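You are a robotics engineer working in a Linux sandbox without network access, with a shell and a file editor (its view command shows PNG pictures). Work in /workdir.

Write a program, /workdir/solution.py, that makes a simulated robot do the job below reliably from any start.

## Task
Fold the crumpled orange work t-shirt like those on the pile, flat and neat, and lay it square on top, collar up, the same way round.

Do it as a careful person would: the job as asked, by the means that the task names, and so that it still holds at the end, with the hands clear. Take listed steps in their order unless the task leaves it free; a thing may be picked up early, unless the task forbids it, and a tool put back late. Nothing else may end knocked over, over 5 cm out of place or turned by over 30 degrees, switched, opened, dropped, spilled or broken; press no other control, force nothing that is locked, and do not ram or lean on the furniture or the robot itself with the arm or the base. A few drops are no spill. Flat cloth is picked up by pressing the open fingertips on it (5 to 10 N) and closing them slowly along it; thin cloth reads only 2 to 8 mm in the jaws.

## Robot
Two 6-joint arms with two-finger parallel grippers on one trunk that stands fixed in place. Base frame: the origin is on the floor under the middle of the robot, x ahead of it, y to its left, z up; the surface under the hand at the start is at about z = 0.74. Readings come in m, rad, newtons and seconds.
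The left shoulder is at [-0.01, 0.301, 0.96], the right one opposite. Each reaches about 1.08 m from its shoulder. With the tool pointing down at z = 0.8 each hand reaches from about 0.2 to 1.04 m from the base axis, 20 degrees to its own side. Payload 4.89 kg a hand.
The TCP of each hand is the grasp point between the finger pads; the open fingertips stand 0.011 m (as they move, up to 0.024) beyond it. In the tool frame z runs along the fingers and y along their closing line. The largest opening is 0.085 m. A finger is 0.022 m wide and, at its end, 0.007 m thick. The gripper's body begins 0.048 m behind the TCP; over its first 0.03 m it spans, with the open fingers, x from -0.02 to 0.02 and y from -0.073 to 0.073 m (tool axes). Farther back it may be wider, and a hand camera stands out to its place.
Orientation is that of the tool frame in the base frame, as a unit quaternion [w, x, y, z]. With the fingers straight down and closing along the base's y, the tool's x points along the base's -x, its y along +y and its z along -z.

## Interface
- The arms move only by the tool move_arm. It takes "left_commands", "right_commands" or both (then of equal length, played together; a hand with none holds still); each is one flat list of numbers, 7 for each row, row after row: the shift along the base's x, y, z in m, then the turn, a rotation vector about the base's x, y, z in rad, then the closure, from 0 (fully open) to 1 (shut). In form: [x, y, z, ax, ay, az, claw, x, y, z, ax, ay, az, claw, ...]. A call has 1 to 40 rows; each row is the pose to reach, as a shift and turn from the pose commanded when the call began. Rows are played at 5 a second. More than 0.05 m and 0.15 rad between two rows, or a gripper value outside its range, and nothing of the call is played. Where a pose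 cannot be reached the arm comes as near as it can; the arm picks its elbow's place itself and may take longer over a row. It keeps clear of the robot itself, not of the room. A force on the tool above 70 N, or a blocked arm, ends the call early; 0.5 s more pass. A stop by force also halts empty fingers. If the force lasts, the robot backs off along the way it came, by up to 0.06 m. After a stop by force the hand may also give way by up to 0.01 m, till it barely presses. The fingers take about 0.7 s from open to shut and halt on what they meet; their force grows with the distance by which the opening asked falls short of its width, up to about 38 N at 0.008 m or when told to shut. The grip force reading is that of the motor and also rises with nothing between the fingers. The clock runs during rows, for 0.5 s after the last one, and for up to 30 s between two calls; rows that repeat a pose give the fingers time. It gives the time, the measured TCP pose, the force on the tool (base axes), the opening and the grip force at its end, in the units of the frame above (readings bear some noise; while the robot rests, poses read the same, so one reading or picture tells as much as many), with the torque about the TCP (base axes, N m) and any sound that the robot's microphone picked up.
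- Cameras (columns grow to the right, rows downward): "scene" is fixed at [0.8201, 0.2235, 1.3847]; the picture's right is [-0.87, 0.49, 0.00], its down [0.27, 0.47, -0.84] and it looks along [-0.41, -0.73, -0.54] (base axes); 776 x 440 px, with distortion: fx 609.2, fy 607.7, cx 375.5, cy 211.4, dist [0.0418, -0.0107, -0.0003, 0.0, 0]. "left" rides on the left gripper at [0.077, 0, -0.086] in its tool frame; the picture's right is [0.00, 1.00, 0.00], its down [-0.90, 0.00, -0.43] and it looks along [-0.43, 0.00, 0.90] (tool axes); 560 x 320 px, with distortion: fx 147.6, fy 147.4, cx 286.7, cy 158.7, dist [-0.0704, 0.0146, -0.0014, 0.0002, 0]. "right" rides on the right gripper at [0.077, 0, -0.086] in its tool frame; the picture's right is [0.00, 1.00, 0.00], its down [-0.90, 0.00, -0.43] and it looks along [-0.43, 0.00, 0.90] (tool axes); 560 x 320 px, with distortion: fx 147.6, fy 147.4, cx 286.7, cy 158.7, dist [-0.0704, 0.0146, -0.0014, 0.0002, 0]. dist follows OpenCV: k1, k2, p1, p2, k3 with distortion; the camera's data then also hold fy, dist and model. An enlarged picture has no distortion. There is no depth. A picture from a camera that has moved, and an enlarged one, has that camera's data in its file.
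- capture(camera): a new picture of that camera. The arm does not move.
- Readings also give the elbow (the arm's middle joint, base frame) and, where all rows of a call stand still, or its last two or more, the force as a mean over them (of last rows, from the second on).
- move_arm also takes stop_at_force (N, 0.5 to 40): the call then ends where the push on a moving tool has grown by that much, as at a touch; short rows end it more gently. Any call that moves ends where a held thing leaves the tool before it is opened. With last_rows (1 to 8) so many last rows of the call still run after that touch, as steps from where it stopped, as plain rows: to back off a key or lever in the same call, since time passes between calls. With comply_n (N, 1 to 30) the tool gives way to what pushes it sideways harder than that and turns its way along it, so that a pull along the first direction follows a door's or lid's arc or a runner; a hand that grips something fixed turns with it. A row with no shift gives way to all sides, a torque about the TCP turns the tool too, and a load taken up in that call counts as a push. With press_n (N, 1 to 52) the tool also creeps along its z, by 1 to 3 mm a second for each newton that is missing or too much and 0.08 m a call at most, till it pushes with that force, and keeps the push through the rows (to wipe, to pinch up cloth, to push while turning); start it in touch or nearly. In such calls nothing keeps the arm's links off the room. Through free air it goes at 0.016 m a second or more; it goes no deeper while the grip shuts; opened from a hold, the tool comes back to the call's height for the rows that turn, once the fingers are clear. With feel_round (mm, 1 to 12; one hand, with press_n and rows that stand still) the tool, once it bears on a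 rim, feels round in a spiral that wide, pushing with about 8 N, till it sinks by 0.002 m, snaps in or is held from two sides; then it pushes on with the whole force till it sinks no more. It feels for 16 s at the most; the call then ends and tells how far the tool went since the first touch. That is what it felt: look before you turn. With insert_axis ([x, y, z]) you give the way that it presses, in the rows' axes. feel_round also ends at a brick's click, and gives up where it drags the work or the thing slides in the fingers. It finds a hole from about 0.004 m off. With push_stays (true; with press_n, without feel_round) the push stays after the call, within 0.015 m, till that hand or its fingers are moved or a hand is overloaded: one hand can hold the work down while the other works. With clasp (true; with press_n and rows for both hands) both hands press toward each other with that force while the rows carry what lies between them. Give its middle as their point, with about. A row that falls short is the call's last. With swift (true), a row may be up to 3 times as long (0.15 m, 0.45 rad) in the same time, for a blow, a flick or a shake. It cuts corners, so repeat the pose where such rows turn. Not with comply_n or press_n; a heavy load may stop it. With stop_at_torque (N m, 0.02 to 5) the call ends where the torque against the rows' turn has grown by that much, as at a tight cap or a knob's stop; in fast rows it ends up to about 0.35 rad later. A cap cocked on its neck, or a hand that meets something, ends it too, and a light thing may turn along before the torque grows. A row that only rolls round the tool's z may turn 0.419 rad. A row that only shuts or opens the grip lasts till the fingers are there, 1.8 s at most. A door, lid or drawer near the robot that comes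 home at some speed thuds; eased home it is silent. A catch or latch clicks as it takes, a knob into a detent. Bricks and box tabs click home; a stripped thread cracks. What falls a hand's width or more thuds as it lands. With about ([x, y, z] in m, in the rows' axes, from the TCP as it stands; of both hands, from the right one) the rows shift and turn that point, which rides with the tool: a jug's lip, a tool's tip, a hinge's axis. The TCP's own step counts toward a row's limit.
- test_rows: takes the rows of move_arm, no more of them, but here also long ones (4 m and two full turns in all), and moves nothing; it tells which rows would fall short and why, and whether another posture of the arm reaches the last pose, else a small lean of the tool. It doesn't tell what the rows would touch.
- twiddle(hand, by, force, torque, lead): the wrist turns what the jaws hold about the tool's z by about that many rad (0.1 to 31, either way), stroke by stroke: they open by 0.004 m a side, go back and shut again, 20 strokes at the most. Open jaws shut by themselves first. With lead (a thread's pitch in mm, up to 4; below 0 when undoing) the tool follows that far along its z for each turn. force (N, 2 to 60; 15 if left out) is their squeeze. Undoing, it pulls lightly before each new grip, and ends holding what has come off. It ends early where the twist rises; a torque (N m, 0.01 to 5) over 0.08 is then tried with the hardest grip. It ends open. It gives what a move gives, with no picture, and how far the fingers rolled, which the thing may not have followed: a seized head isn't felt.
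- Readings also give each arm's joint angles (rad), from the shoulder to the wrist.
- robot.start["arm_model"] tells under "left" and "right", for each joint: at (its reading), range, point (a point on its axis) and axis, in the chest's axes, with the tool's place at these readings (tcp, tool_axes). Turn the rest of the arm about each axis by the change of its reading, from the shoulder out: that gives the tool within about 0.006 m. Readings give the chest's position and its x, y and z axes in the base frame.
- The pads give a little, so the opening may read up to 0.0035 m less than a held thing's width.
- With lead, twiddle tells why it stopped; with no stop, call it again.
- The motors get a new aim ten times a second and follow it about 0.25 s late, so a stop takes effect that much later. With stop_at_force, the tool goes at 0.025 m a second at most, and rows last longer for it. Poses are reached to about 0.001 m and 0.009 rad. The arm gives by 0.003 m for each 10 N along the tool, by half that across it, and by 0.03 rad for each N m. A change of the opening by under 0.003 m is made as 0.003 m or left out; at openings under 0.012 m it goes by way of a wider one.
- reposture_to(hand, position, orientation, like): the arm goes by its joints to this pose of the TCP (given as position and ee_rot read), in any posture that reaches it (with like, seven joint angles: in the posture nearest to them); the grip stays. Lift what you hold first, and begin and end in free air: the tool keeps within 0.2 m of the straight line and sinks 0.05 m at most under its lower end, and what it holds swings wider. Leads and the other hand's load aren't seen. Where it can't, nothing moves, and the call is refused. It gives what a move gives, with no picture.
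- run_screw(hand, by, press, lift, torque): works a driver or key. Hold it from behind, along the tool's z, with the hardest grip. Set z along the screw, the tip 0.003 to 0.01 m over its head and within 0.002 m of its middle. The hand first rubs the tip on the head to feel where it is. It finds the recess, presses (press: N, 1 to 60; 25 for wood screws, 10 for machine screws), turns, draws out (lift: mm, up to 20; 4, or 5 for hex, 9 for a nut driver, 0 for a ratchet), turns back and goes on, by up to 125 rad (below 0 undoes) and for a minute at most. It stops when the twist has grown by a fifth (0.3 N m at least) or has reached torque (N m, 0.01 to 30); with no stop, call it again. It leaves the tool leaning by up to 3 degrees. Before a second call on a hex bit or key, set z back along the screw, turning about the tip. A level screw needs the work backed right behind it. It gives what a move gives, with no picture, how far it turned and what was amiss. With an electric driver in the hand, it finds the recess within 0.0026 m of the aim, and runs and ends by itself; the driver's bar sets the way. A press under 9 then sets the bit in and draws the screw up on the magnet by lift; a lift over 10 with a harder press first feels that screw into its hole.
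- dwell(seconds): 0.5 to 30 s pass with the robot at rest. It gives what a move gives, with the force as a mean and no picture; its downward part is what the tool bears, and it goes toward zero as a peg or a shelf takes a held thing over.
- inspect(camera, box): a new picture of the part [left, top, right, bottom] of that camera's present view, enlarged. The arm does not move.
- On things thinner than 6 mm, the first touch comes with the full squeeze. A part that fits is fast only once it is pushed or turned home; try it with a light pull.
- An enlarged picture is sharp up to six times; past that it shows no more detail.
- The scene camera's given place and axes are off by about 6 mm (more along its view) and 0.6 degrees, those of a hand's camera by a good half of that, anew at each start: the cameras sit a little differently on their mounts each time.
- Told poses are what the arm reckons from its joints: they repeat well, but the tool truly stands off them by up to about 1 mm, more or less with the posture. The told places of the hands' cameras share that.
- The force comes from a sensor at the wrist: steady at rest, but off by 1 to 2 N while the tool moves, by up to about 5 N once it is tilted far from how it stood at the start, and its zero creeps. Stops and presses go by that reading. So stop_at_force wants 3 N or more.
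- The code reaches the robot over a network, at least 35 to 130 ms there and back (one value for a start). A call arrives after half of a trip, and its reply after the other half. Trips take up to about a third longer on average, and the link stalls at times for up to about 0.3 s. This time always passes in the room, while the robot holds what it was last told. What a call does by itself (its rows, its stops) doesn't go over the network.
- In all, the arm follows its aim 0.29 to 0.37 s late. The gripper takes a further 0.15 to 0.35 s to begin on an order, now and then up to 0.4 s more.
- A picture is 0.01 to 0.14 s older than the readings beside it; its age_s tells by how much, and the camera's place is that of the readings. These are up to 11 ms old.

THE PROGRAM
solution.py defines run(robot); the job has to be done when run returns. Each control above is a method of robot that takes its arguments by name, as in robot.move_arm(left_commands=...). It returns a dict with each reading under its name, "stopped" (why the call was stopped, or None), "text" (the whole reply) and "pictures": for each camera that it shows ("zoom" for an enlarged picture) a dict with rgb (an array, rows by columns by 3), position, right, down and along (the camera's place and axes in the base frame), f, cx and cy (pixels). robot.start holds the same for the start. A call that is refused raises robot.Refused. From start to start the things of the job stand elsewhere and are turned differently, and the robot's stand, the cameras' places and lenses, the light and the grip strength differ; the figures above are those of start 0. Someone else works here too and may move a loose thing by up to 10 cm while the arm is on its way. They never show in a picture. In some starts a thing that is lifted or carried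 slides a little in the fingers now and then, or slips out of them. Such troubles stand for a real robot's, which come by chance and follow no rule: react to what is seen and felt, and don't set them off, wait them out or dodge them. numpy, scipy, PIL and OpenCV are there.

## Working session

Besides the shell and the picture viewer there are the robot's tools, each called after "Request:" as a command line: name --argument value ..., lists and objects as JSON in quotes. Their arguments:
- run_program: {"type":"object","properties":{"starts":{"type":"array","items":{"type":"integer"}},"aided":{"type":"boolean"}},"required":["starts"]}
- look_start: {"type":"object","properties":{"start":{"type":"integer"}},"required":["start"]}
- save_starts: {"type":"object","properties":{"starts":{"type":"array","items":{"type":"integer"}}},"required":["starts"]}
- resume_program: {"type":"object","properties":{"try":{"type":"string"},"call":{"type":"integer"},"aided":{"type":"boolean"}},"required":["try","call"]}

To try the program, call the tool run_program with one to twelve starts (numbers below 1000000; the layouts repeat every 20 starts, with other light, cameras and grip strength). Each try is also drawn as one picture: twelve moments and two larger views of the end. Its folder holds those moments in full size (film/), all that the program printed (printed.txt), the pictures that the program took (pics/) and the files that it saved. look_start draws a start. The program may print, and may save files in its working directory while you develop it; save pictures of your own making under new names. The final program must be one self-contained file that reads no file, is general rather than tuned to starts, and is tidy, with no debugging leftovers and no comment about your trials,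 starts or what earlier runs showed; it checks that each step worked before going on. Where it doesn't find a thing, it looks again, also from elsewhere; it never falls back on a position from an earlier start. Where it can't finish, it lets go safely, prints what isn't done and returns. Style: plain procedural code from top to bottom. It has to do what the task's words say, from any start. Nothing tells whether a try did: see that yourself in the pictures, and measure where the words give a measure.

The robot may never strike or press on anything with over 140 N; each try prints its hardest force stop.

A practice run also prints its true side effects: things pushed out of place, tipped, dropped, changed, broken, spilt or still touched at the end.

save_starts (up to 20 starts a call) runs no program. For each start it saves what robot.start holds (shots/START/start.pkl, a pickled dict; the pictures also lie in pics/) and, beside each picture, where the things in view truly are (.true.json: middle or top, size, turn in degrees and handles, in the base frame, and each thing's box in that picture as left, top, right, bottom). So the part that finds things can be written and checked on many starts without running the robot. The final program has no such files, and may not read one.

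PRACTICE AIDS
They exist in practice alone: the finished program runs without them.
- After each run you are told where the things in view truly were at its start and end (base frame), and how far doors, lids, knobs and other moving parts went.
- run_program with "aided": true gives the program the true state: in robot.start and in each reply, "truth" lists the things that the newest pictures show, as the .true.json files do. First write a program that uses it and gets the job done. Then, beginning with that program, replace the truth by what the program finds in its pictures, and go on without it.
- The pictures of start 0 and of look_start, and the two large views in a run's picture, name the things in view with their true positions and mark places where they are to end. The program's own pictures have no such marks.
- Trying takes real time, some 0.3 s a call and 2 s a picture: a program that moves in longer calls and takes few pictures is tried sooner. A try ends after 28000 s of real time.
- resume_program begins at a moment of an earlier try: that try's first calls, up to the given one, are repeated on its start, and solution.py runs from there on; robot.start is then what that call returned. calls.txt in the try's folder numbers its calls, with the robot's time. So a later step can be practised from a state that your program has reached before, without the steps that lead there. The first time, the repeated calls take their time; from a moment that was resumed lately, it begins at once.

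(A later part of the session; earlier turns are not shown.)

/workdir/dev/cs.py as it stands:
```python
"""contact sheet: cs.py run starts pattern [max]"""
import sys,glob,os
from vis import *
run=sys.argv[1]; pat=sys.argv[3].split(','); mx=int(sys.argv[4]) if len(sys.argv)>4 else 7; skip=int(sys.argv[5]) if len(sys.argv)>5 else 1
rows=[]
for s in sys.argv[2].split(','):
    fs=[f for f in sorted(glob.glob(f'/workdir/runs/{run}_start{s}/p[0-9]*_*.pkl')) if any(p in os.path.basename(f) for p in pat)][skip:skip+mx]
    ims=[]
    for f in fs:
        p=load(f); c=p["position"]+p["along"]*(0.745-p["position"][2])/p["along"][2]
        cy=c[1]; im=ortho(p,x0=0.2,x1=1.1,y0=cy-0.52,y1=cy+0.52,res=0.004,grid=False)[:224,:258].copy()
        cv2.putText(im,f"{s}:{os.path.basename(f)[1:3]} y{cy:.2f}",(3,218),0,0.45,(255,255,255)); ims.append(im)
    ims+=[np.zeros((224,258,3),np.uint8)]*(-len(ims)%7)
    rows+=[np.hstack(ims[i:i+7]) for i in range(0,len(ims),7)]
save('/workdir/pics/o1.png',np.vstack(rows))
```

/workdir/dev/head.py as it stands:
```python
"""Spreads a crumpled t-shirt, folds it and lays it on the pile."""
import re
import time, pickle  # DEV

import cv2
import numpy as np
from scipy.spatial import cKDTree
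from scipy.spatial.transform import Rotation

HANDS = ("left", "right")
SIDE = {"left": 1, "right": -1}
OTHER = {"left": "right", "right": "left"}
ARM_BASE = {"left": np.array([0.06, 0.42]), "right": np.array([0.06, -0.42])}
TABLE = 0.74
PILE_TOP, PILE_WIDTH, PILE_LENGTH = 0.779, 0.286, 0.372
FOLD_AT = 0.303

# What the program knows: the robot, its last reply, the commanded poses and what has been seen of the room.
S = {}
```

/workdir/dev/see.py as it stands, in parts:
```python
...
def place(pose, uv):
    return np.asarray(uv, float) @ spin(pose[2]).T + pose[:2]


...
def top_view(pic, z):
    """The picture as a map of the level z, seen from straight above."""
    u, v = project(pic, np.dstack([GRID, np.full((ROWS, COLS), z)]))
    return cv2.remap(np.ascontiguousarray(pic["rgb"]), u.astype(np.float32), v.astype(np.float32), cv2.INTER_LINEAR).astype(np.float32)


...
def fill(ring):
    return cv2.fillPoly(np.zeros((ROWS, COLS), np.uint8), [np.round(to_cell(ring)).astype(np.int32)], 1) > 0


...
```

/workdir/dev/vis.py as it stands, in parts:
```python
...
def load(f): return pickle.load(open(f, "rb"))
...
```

```bash
cd /workdir; grep "^right" runs/013_start11/log.txt | cut -c1-170 | awk 'NR%1==0' | sed 's/(1 is at the shoulder)//; s/would fall short//g' | head -48;  grep -h -B3 -m3 "other arm" runs/017_start2[01]/log.txt | cut -c1-220
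```

```text
right 1 0.47 -0.4 0 left hand : row 2, 3, 4 (row 2: the arm would meet the other arm; short by 0.051 m and 0.035 rad; another posture of the arm reaches t
right 1 0.47 -0.4 35 left hand : row 2 (row 2: the arm would meet the other arm; short by 0.069 m and 0.052 rad; another posture of the arm reaches the la
right 1 0.47 -0.3 0 left hand : row 3, 4 (row 3: the arm would meet the other arm; short by 0.115 m and 0.052 rad; another posture of the arm reaches the 
right 1 0.47 -0.3 35 left hand : row 3 (row 3: the arm would meet the other arm; short by 0.132 m and 0.035 rad; another posture of the arm reaches the la
right 1 0.47 -0.2 0 every row is in reach
right 1 0.47 -0.2 35 left hand : row 4 (row 4: the arm would meet the other arm; short by 0.053 m and 0.0 rad; another posture of the arm reaches the last
right 1 0.47 -0.1 0 every row is in reach
right 1 0.47 -0.1 35 every row is in reach
right 1 0.57 -0.4 0 left hand : row 2, 3, 4 (row 2: the arm would meet the other arm; short by 0.041 m and 0.052 rad; another posture of the arm reaches t
right 1 0.57 -0.4 35 left hand : row 2, 3, 4, 5 (row 2: the arm would meet the other arm; short by 0.037 m and 0.035 rad; another posture of the arm reach
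right 1 0.57 -0.3 0 every row is in reach
right 1 0.57 -0.3 35 left hand : row 3, 4, 5 (row 3: the arm would meet the other arm; short by 0.1 m and 0.035 rad; another posture of the arm reaches th
right 1 0.57 -0.2 0 every row is in reach
right 1 0.57 -0.2 35 left hand : row 4 (row 4: the arm would meet the other arm; short by 0.009 m and 0.0 rad; another posture of the arm reaches the last
right 1 0.57 -0.1 0 every row is in reach
right 1 0.57 -0.1 35 every row is in reach
right 1 0.72 -0.4 0 left hand : row 4, 5 (row 4: the arm would meet the other arm; short by 0.158 m and 0.506 rad; another posture of the arm reaches the 
right 1 0.72 -0.4 35 left hand : row 3 (row 3: the arm would meet the other arm; short by 0.086 m and 0.052 rad; another posture of the arm reaches the la
right 1 0.72 -0.3 0 left hand : row 4, 5 (row 4: the arm would meet the other arm; short by 0.067 m and 0.087 rad; another posture of the arm reaches the 
right 1 0.72 -0.3 35 left hand : row 3, 4, 5 (row 3: the arm would meet the other arm; short by 0.011 m and 0.0 rad; another posture of the arm reaches th
right 1 0.72 -0.2 0 every row is in reach
right 1 0.72 -0.2 35 every row is in reach
right 1 0.72 -0.1 0 every row is in reach
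right 1 0.72 -0.1 35 every row is in reach
right -1 0.47 -0.4 0 left hand : row 2, 6 (row 2: the arm would meet the other arm; short by 0.18 m and 0.262 rad; another posture of the arm reaches the 
right -1 0.47 -0.4 35 left hand : row 2, 5, 6 (row 2: the arm would meet the other arm; short by 0.228 m and 0.332 rad; another posture of the arm reaches
right -1 0.47 -0.3 0 left hand : row 2 (row 2: the arm would meet the other arm; short by 0.107 m and 0.122 rad; another posture of the arm reaches the la
right -1 0.47 -0.3 35 left hand : row 2, 6 (row 2: the arm would meet the other arm; short by 0.135 m and 0.157 rad; another posture of the arm reaches th
right -1 0.47 -0.2 0 left hand : row 2, 3 (row 2: the arm would meet the other arm; short by 0.031 m and 0.017 rad; another posture of the arm reaches the
right -1 0.47 -0.2 35 left hand : row 2, 3 (row 2: the arm would meet the other arm; short by 0.041 m and 0.035 rad; another posture of the arm reaches th
right -1 0.47 -0.1 0 every row is in reach
right -1 0.47 -0.1 35 every row is in reach
right -1 0.57 -0.4 0 left hand : row 2 (row 2: the arm would meet the other arm; short by 0.171 m and 0.279 rad; another posture of the arm reaches the la
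right -1 0.57 -0.4 35 left hand : row 2 (row 2: the arm would meet the other arm; short by 0.183 m and 0.297 rad; another posture of the arm reaches the l
right -1 0.57 -0.3 0 left hand : row 2 (row 2: the arm would meet the other arm; short by 0.09 m and 0.122 rad; another posture of the arm reaches the las
right -1 0.57 -0.3 35 left hand : row 2, 3 (row 2: the arm would meet the other arm; short by 0.102 m and 0.14 rad; another posture of the arm reaches the
right -1 0.57 -0.2 0 left hand : row 2 (row 2: the arm would meet the other arm; short by 0.004 m and 0.0 rad; another posture of the arm reaches the last
right -1 0.57 -0.2 35 left hand : row 2, 3 (row 2: the arm would meet the other arm; short by 0.009 m and 0.017 rad; another posture of the arm reaches th
right -1 0.57 -0.1 0 every row is in reach
right -1 0.57 -0.1 35 every row is in reach
right -1 0.72 -0.4 0 every row is in reach
right -1 0.72 -0.4 35 left hand : row 3 (row 3: the arm would meet the other arm; short by 0.1 m and 0.506 rad; another posture of the arm reaches the las
right -1 0.72 -0.3 0 every row is in reach
right -1 0.72 -0.3 35 every row is in reach
right -1 0.72 -0.2 0 every row is in reach
right -1 0.72 -0.2 35 every row is in reach
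right -1 0.72 -0.1 0 every row is in reach
right -1 0.72 -0.1 35 every row is in reach
  fit 7 [0.663, -0.584, -0.046] score 1.878 area 0.295 print 15.64 sides [-1, 1]
  edges [1.0, 1.0, 1.0, 1.0]
take [0.463, -0.263] [0.871, -0.29] 86.279 [[-3.721, 0.0], [-3.721, 0.0]]
    ! left hand ou row 20 (row 20: the arm would meet the other arm; short by 0.014 m and 0.0 rad) [[0.46, -0.204, 0.919], [0.86, -0.29, 0.922]]
    ! left hand ou row 1 (row 1: the arm would meet the other arm; short by 0.03 m and 0.0 rad) [[0.46, -0.204, 0.919], [0.86, -0.29, 0.922]]
    ! right hand o row 1 (row 1: the arm would meet the other arm; short by 0.012 m and 0.0 rad) [[0.46, -0.204, 0.919], [0.86, -0.29, 0.922]]
--
  fit 8 [0.643, 0.564, 3.217] score 1.962 area 0.299 print 10.8 sides [-1, 1]
  edges [1.0, 1.0, 1.0, 1.0]
take [0.86, 0.273] [0.449, 0.241] -85.566 [[4.434, 0.0], [4.434, 0.0]]
    ! left hand ou row 20 (row 20: the arm would meet the other arm; short by 0.023 m and 0.0 rad) [[0.848, 0.273, 0.92], [0.447, 0.2, 0.911]]
    ! right hand o row 20 (row 20: the arm would meet the other arm; short by 0.041 m and 0.0 rad) [[0.848, 0.273, 0.92], [0.447, 0.2, 0.911]]
    ! left hand ou row 1 (row 1: the arm would meet the other arm; short by 0.026 m and 0.0 rad) [[0.848, 0.273, 0.92], [0.449, 0.222, 0.89]]
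```

```bash
cd /workdir/runs; (python3 ../dev/lg.py 017_start2[38]; python3 ../dev/lg.py 017_start3[0129]) | cut -c1-120 | sed 's/!left hand */L/g; s/!right hand */R/g' | cut -c1-100; cd ../dev; python3 cs.py 017 23,28,30,31,32,39 shirt 7 1
```

```text
== 017_start23
 #2 th305 s0.48 A0.043 pr1 [] e0007 p(0.0033,0.0075) p(0.0027,0.0027) L0.57>0.733
 #5 th315 s0.88 A0.186 pr16 [] e0809 p(0.0024) p(0.0021,0.0027) L0.621>0.757
 #7 th23 s1.07 A0.203 pr9 [] e0993 p(0.0033) p(0.0036,0.0033) L0.623>0.829
 #9 th309 s1.70 A0.203 pr16 [1] e0909 p(0.0024,0.0048)
 #10 th357 s1.64 A0.254 pr17 [-1, 1] e9989 p(0.0036,0.0084)
 #11 th359 s1.58 A0.255 pr15 [-1, 1] e9989 p(0.0039,0.0072)
 #12 th358 s1.66 A0.259 pr15 [-1, 1] e9989 p(0.0039,0.0081)
 #13 th358 s1.85 A0.288 pr15 [] e9999 p(0.0036) p(0.0027,0.0021) L0.649>0.788
 #15 th310 s1.86 A0.223 pr20 [1] e0909 p(0.0024,0.0036)
 #16 th0 s1.91 A0.287 pr17 [-1, 1] e9999 p(0.0027,0.006) H{pose:[0.411,0.13,-1.57],length:0.365,roug
   [pushed] real 3295 call 170 clk 541.2 stop No
== 017_start30
 #2 th318 s0.52 A0.045 pr2 [] e0007 p(0.0059,0.0101) p(0.0031,0.0084) L0.544>0.7
 #5 th295 s0.60 A0.048 pr0 [] e0006 p(0.0031) p(0.0028,0.002) L0.597>0.779
 #7 th27 s0.76 A0.11 pr0 [] e0960 p(0.0039) p(0.0039,0.0025) L0.529>0.675
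 #9 th336 s1.37 A0.124 pr15 [] e0907 p(0.0067) p(0.0025,0.0036) L0.591>0.762
 #11 th271 s0.79 A0.055 pr0 [] e0006 p(0.0048) p(0.0045,0.0028) L0.644>0.806
 #13 th309 s1.52 A0.134 pr0 [] e0409 p(0.0031) p(0.0028,0.0048) L0.618>0.781
 #15 th326 s1.06 A0.097 pr0 [] e0207 p(0.0045) p(0.0056,0.0039) L0.563>0.689
 #17 th353 s0.88 A0.088 pr0 [] e0903 p(0.0067) p(0.0031,0.0031) L0.563>0.757
 #19 th268 s0.71 A0.067 pr0 [] e0007 p(0.0048) p(0.0039,0.0081) L0.624>0.801
 #21 th290 s0.92 A0.068 pr0 [] e0009 p(0.0073) p(0.0045,0.002) L0.667>0.814
 #23 th315 s1.46 A0.116 pr21 [] e0409 p(0.0053) p(0.0059,0.0025) L0.506>0.669
 #25 th218 s0.72 A0.083 pr0 [] e6008 p(0.0045) p(0.002,0.0028) L0.658>0.782
 #27 th283 s0.63 A0.095 pr0 [] e0007 p(0.0067) p(0.0036,0.0059) L0.625>0.791
 #29 th311 s1.50 A0.123 pr0 [] e0309 p(0.0045) p(0.0036,0.0073) L0.627>0.777
   [taut] real 4985 call 287 clk 966.0 stop stop
```

View /workdir/pics/o1.png

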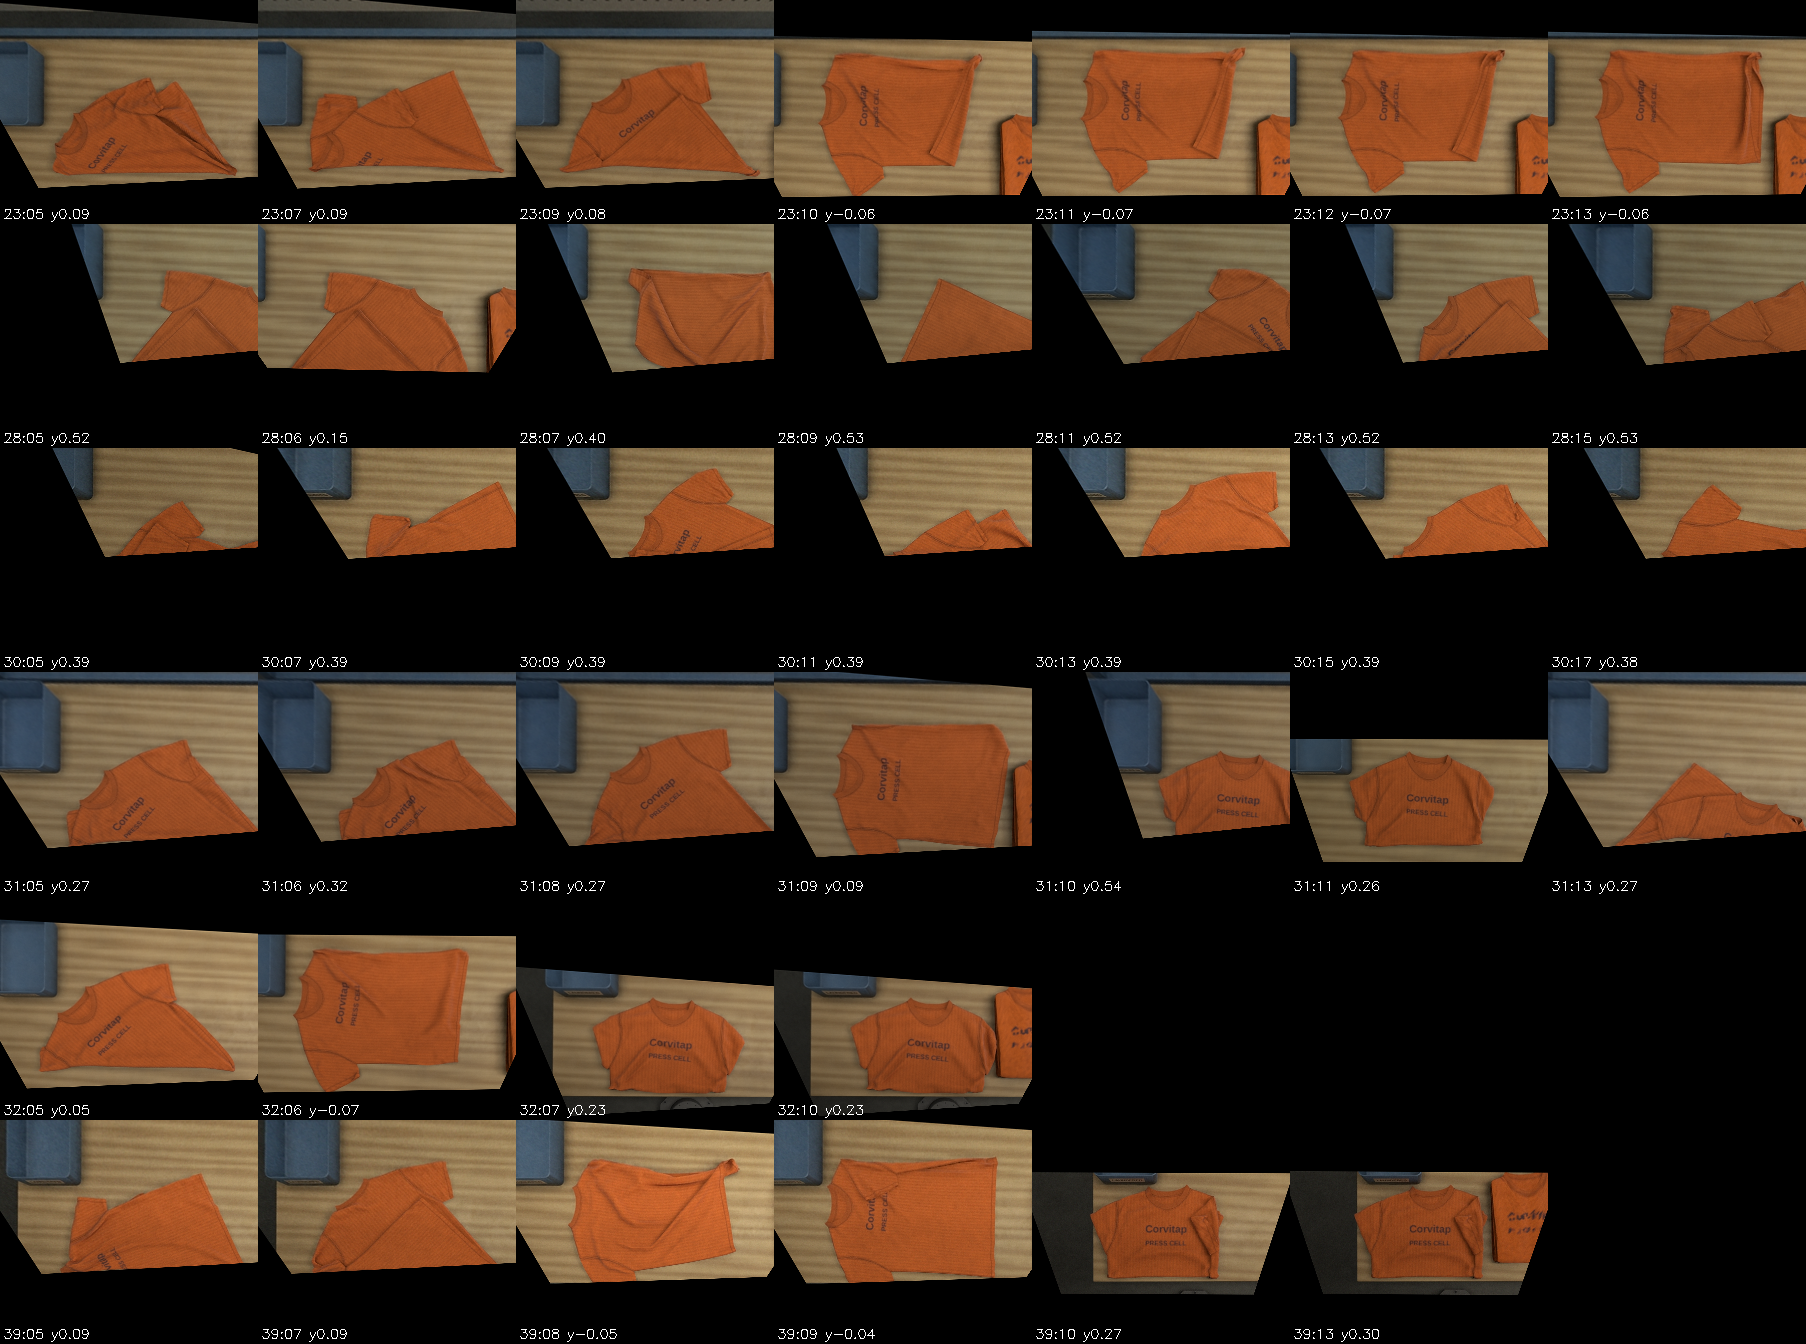

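```bash
cd /workdir/runs; grep -h -B4 -A2 "stopped" 017_start*/log.txt | grep -B4 -A2 "70 N\|too high\|blocked\|above" | cut -c1-230 | head -30; grep -h "! stopped" 017_start*/log.txt | sed 's/row [0-9]*//; s/(.* hand)//' | cut -c1-90 | sort | uniq -c; cd ../dev; cat > m3.py <<'EOF'
from vis import *
exec(open('head.py').read()+open('see.py').read())
for s,n,pose in ((23,21,[0.474,-0.338,-1.527]),(32,11,[0.57,-0.272,-1.57]),(39,14,[0.72,-0.127,-1.56])):
    out=[]
    for k in (n-2,n,n+1):
        p=load(f'../runs/017_start{s}/p{k:02d}_pile.pkl'); v=cv2.GaussianBlur(top_view(p,0.78),(0,0),1)+1
        c=p['position'][:2]+[0.037,0]
        m=fill(place(np.r_[c,-1.57],[(-.08,-.12),(.08,-.12),(.08,.12),(-.08,.12)]))
        t=(v[...,2]/v[...,0])[m]; out.append(np.percentile(t,[5,25,50]).round(3))
    print(s,out)
EOF
python3 m3.py
```

```text
    ! left hand ou row 1 (row 1: the arm would meet the other arm; short by 0.03 m and 0.0 rad) [[0.46, -0.204, 0.919], [0.86, -0.29, 0.922]]
    ! right hand o row 1 (row 1: the arm would meet the other arm; short by 0.012 m and 0.0 rad) [[0.46, -0.204, 0.919], [0.86, -0.29, 0.922]]
    ! left hand ou row 1 (row 1: the arm would meet the other arm; short by 0.03 m and 0.0 rad) [[0.46, -0.205, 0.919], [0.86, -0.29, 0.923]]
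    ! right hand o row 1 (row 1: the arm would meet the other arm; short by 0.019 m and 0.0 rad) [[0.46, -0.205, 0.919], [0.86, -0.29, 0.923]]
    ! stopped stopped in row 2 (left hand): the arm was blocked (arm near the other arm); the commanded pose is now the measured one
[pinch not reached] real 1251 call 55 clk 168.6 stop stopped in row 2 (left hand): the arm was blocked (arm near the other arm); the commanded pose is now the measured one | l [0.4599, -0.2046, 0.9188] F[0.3, -0.3, 0.1] w0.0403 g0
    ! left hand ou row 1 (row 1: the arm would meet the other arm; short by 0.014 m and 0.0 rad) [[0.859, -0.29, 0.949], [0.46, -0.204, 0.936]]
[LOOK] real 1259 call 60 clk 175.8 stop None | l [0.4195, 0.62, 1.1498] F[-0.1, 0.0, 0.0] w0.0853 g0.2 | r [0.6315, -0.2601, 1.2946] F[0.1, -0.4, -0.1] w0.0853 g0.0
--
    ! left hand ou row 1 (row 1: the arm would meet the other arm; short by 0.025 m and 0.0 rad) [[0.462, -0.215, 0.916], [0.858, -0.287, 0.922]]
    ! right hand o row 1 (row 1: the arm would meet the other arm; short by 0.012 m and 0.0 rad) [[0.462, -0.215, 0.916], [0.858, -0.287, 0.922]]
    ! left hand ou row 1 (row 1: the arm would meet the other arm; short by 0.024 m and 0.0 rad) [[0.462, -0.215, 0.916], [0.858, -0.287, 0.922]]
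    ! right hand o row 1 (row 1: the arm would meet the other arm; short by 0.019 m and 0.0 rad) [[0.462, -0.215, 0.916], [0.858, -0.287, 0.922]]
    ! stopped stopped in row 1 (left hand): the arm was blocked (arm near the other arm); the commanded pose is now the measured one
[pinch not reached] real 1265 call 63 clk 183.9 stop stopped in row 1 (left hand): the arm was blocked (arm near the other arm); the commanded pose is now the measured one | l [0.4617, -0.2154, 0.9161] F[0.0, 0.4, 0.2] w0.0403 g0.
    ! left hand ou row 1 (row 1: the arm would meet the other arm; short by 0.025 m and 0.0 rad) [[0.858, -0.287, 0.95], [0.462, -0.216, 0.925]]
[LOOK] real 1274 call 68 clk 191.1 stop None | l [0.4194, 0.6199, 1.1502] F[0.2, -0.5, 0.2] w0.0853 g0.0 | r [0.6329, -0.2593, 1.294] F[0.7, -0.7, 0.0] w0.0853 g0.1
--
    ! left hand ou row 1 (row 1: the arm would meet the other arm; short by 0.028 m and 0.0 rad) [[0.462, -0.209, 0.917], [0.86, -0.288, 0.922]]
    ! right hand o row 1 (row 1: the arm would meet the other arm; short by 0.012 m and 0.0 rad) [[0.462, -0.209, 0.917], [0.86, -0.288, 0.922]]
    ! left hand ou row 1 (row 1: the arm would meet the other arm; short by 0.026 m and 0.0 rad) [[0.461, -0.21, 0.917], [0.86, -0.288, 0.923]]
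    ! right hand o row 1 (row 1: the arm would meet the other arm; short by 0.019 m and 0.0 rad) [[0.461, -0.21, 0.917], [0.86, -0.288, 0.923]]
    ! stopped stopped in row 1 (left hand): the arm was blocked (arm near the other arm); the commanded pose is now the measured one
[pinch not reached] real 1282 call 71 clk 199.2 stop stopped in row 1 (left hand): the arm was blocked (arm near the other arm); the commanded pose is now the measured one | l [0.4614, -0.2095, 0.9173] F[-0.3, 0.3, -0.1] w0.0403 g
    ! left hand ou row 1 (row 1: the arm would meet the other arm; short by 0.023 m and 0.0 rad) [[0.86, -0.288, 0.95], [0.461, -0.21, 0.927]]
[LOOK] real 1292 call 76 clk 206.4 stop None | l [0.4196, 0.6203, 1.1496] F[0.3, -0.1, -0.4] w0.0853 g0.1 | r [0.6334, -0.2596, 1.2938] F[-0.5, 0.8, -0.4] w0.084 g0.0
--
    ! left hand ou row 1 (row 1: the arm would meet the other arm; short by 0.025 m and 0.0 rad) [[0.462, -0.215, 0.916], [0.858, -0.287, 0.921]]
    ! right hand o row 1 (row 1: the arm would meet the other arm; short by 0.011 m and 0.0 rad) [[0.462, -0.215, 0.916], [0.858, -0.287, 0.921]]
    ! left hand ou row 1 (row 1: the arm would meet the other arm; short by 0.024 m and 0.0 rad) [[0.462, -0.215, 0.916], [0.858, -0.287, 0.922]]
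      5     ! stopped stopped in  : the arm was blocked (arm near the other arm); the commanded po
     81     ! stopped stopped in  : the force on the tool changed by as much as was asked; the com
      1     ! stopped stopped in  : the force on the tool passed its limit at 70 N (the readings a
      1     ! stopped stopped in  : the held thing left the tool; the commanded pose is now the me
23 [array([0.173, 0.178, 0.184]), array([0.212, 0.219, 0.226]), array([0.211, 0.217, 0.224])]
32 [array([0.178, 0.182, 0.187]), array([0.226, 0.23 , 0.238]), array([0.222, 0.227, 0.234])]
39 [array([0.171, 0.177, 0.182]), array([0.217, 0.223, 0.229]), array([0.222, 0.228, 0.233])]
```

```bash
cd /workdir/runs; grep -B6 -A2 "passed its limit" 017_start34/log.txt | cut -c1-250 | head -12
```

```text
    ! left hand ou row 1 (row 1: joint 3 at its end (1 is at the shoulder); short by 0.036 m and 0.07 rad) [[0.572, -0.493, 0.951]]
    ! left hand ou row 1 (row 1: joint 3 at its end (1 is at the shoulder); short by 0.04 m and 0.052 rad) [[0.571, -0.494, 0.95]]
    ! left hand ou row 1 (row 1: joint 3 at its end (1 is at the shoulder); short by 0.045 m and 0.052 rad) [[0.571, -0.495, 0.948]]
    ! left hand ou row 1 (row 1: joint 3 at its end (1 is at the shoulder); short by 0.04 m and 0.052 rad) [[0.571, -0.496, 0.946]]
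    ! left hand ou row 1 (row 1: joint 3 at its end (1 is at the shoulder); short by 0.04 m and 0.052 rad) [[0.57, -0.497, 0.944]]
[pinch not reached] real 3002 call 155 clk 463.2 stop None | l [0.5703, -0.497, 0.9442] F[-1.0, -0.3, 2.2] w0.0401 g0.7 | r [0.5197, -0.5362, 1.0896] F[0.5, 0.3, -1.5] w0.004 g22.5
    ! stopped stopped in row 5 (left hand): the force on the tool passed its limit at 70 N (the readings are from after the stop); the commanded pose is now the measured one
[LOOK] real 3060 call 163 clk 478.6 stop None | l [0.4194, 0.6203, 1.1524] F[0.0, -0.6, 0.4] w0.0847 g0.0 | r [0.5113, -0.1992, 1.2933] F[0.1, 0.6, 0.1] w0.0851 g0.1
  fit 18 [0.058, -0.644, 5.591] score 0.475 area 0.019 print 0.0 sides []
```

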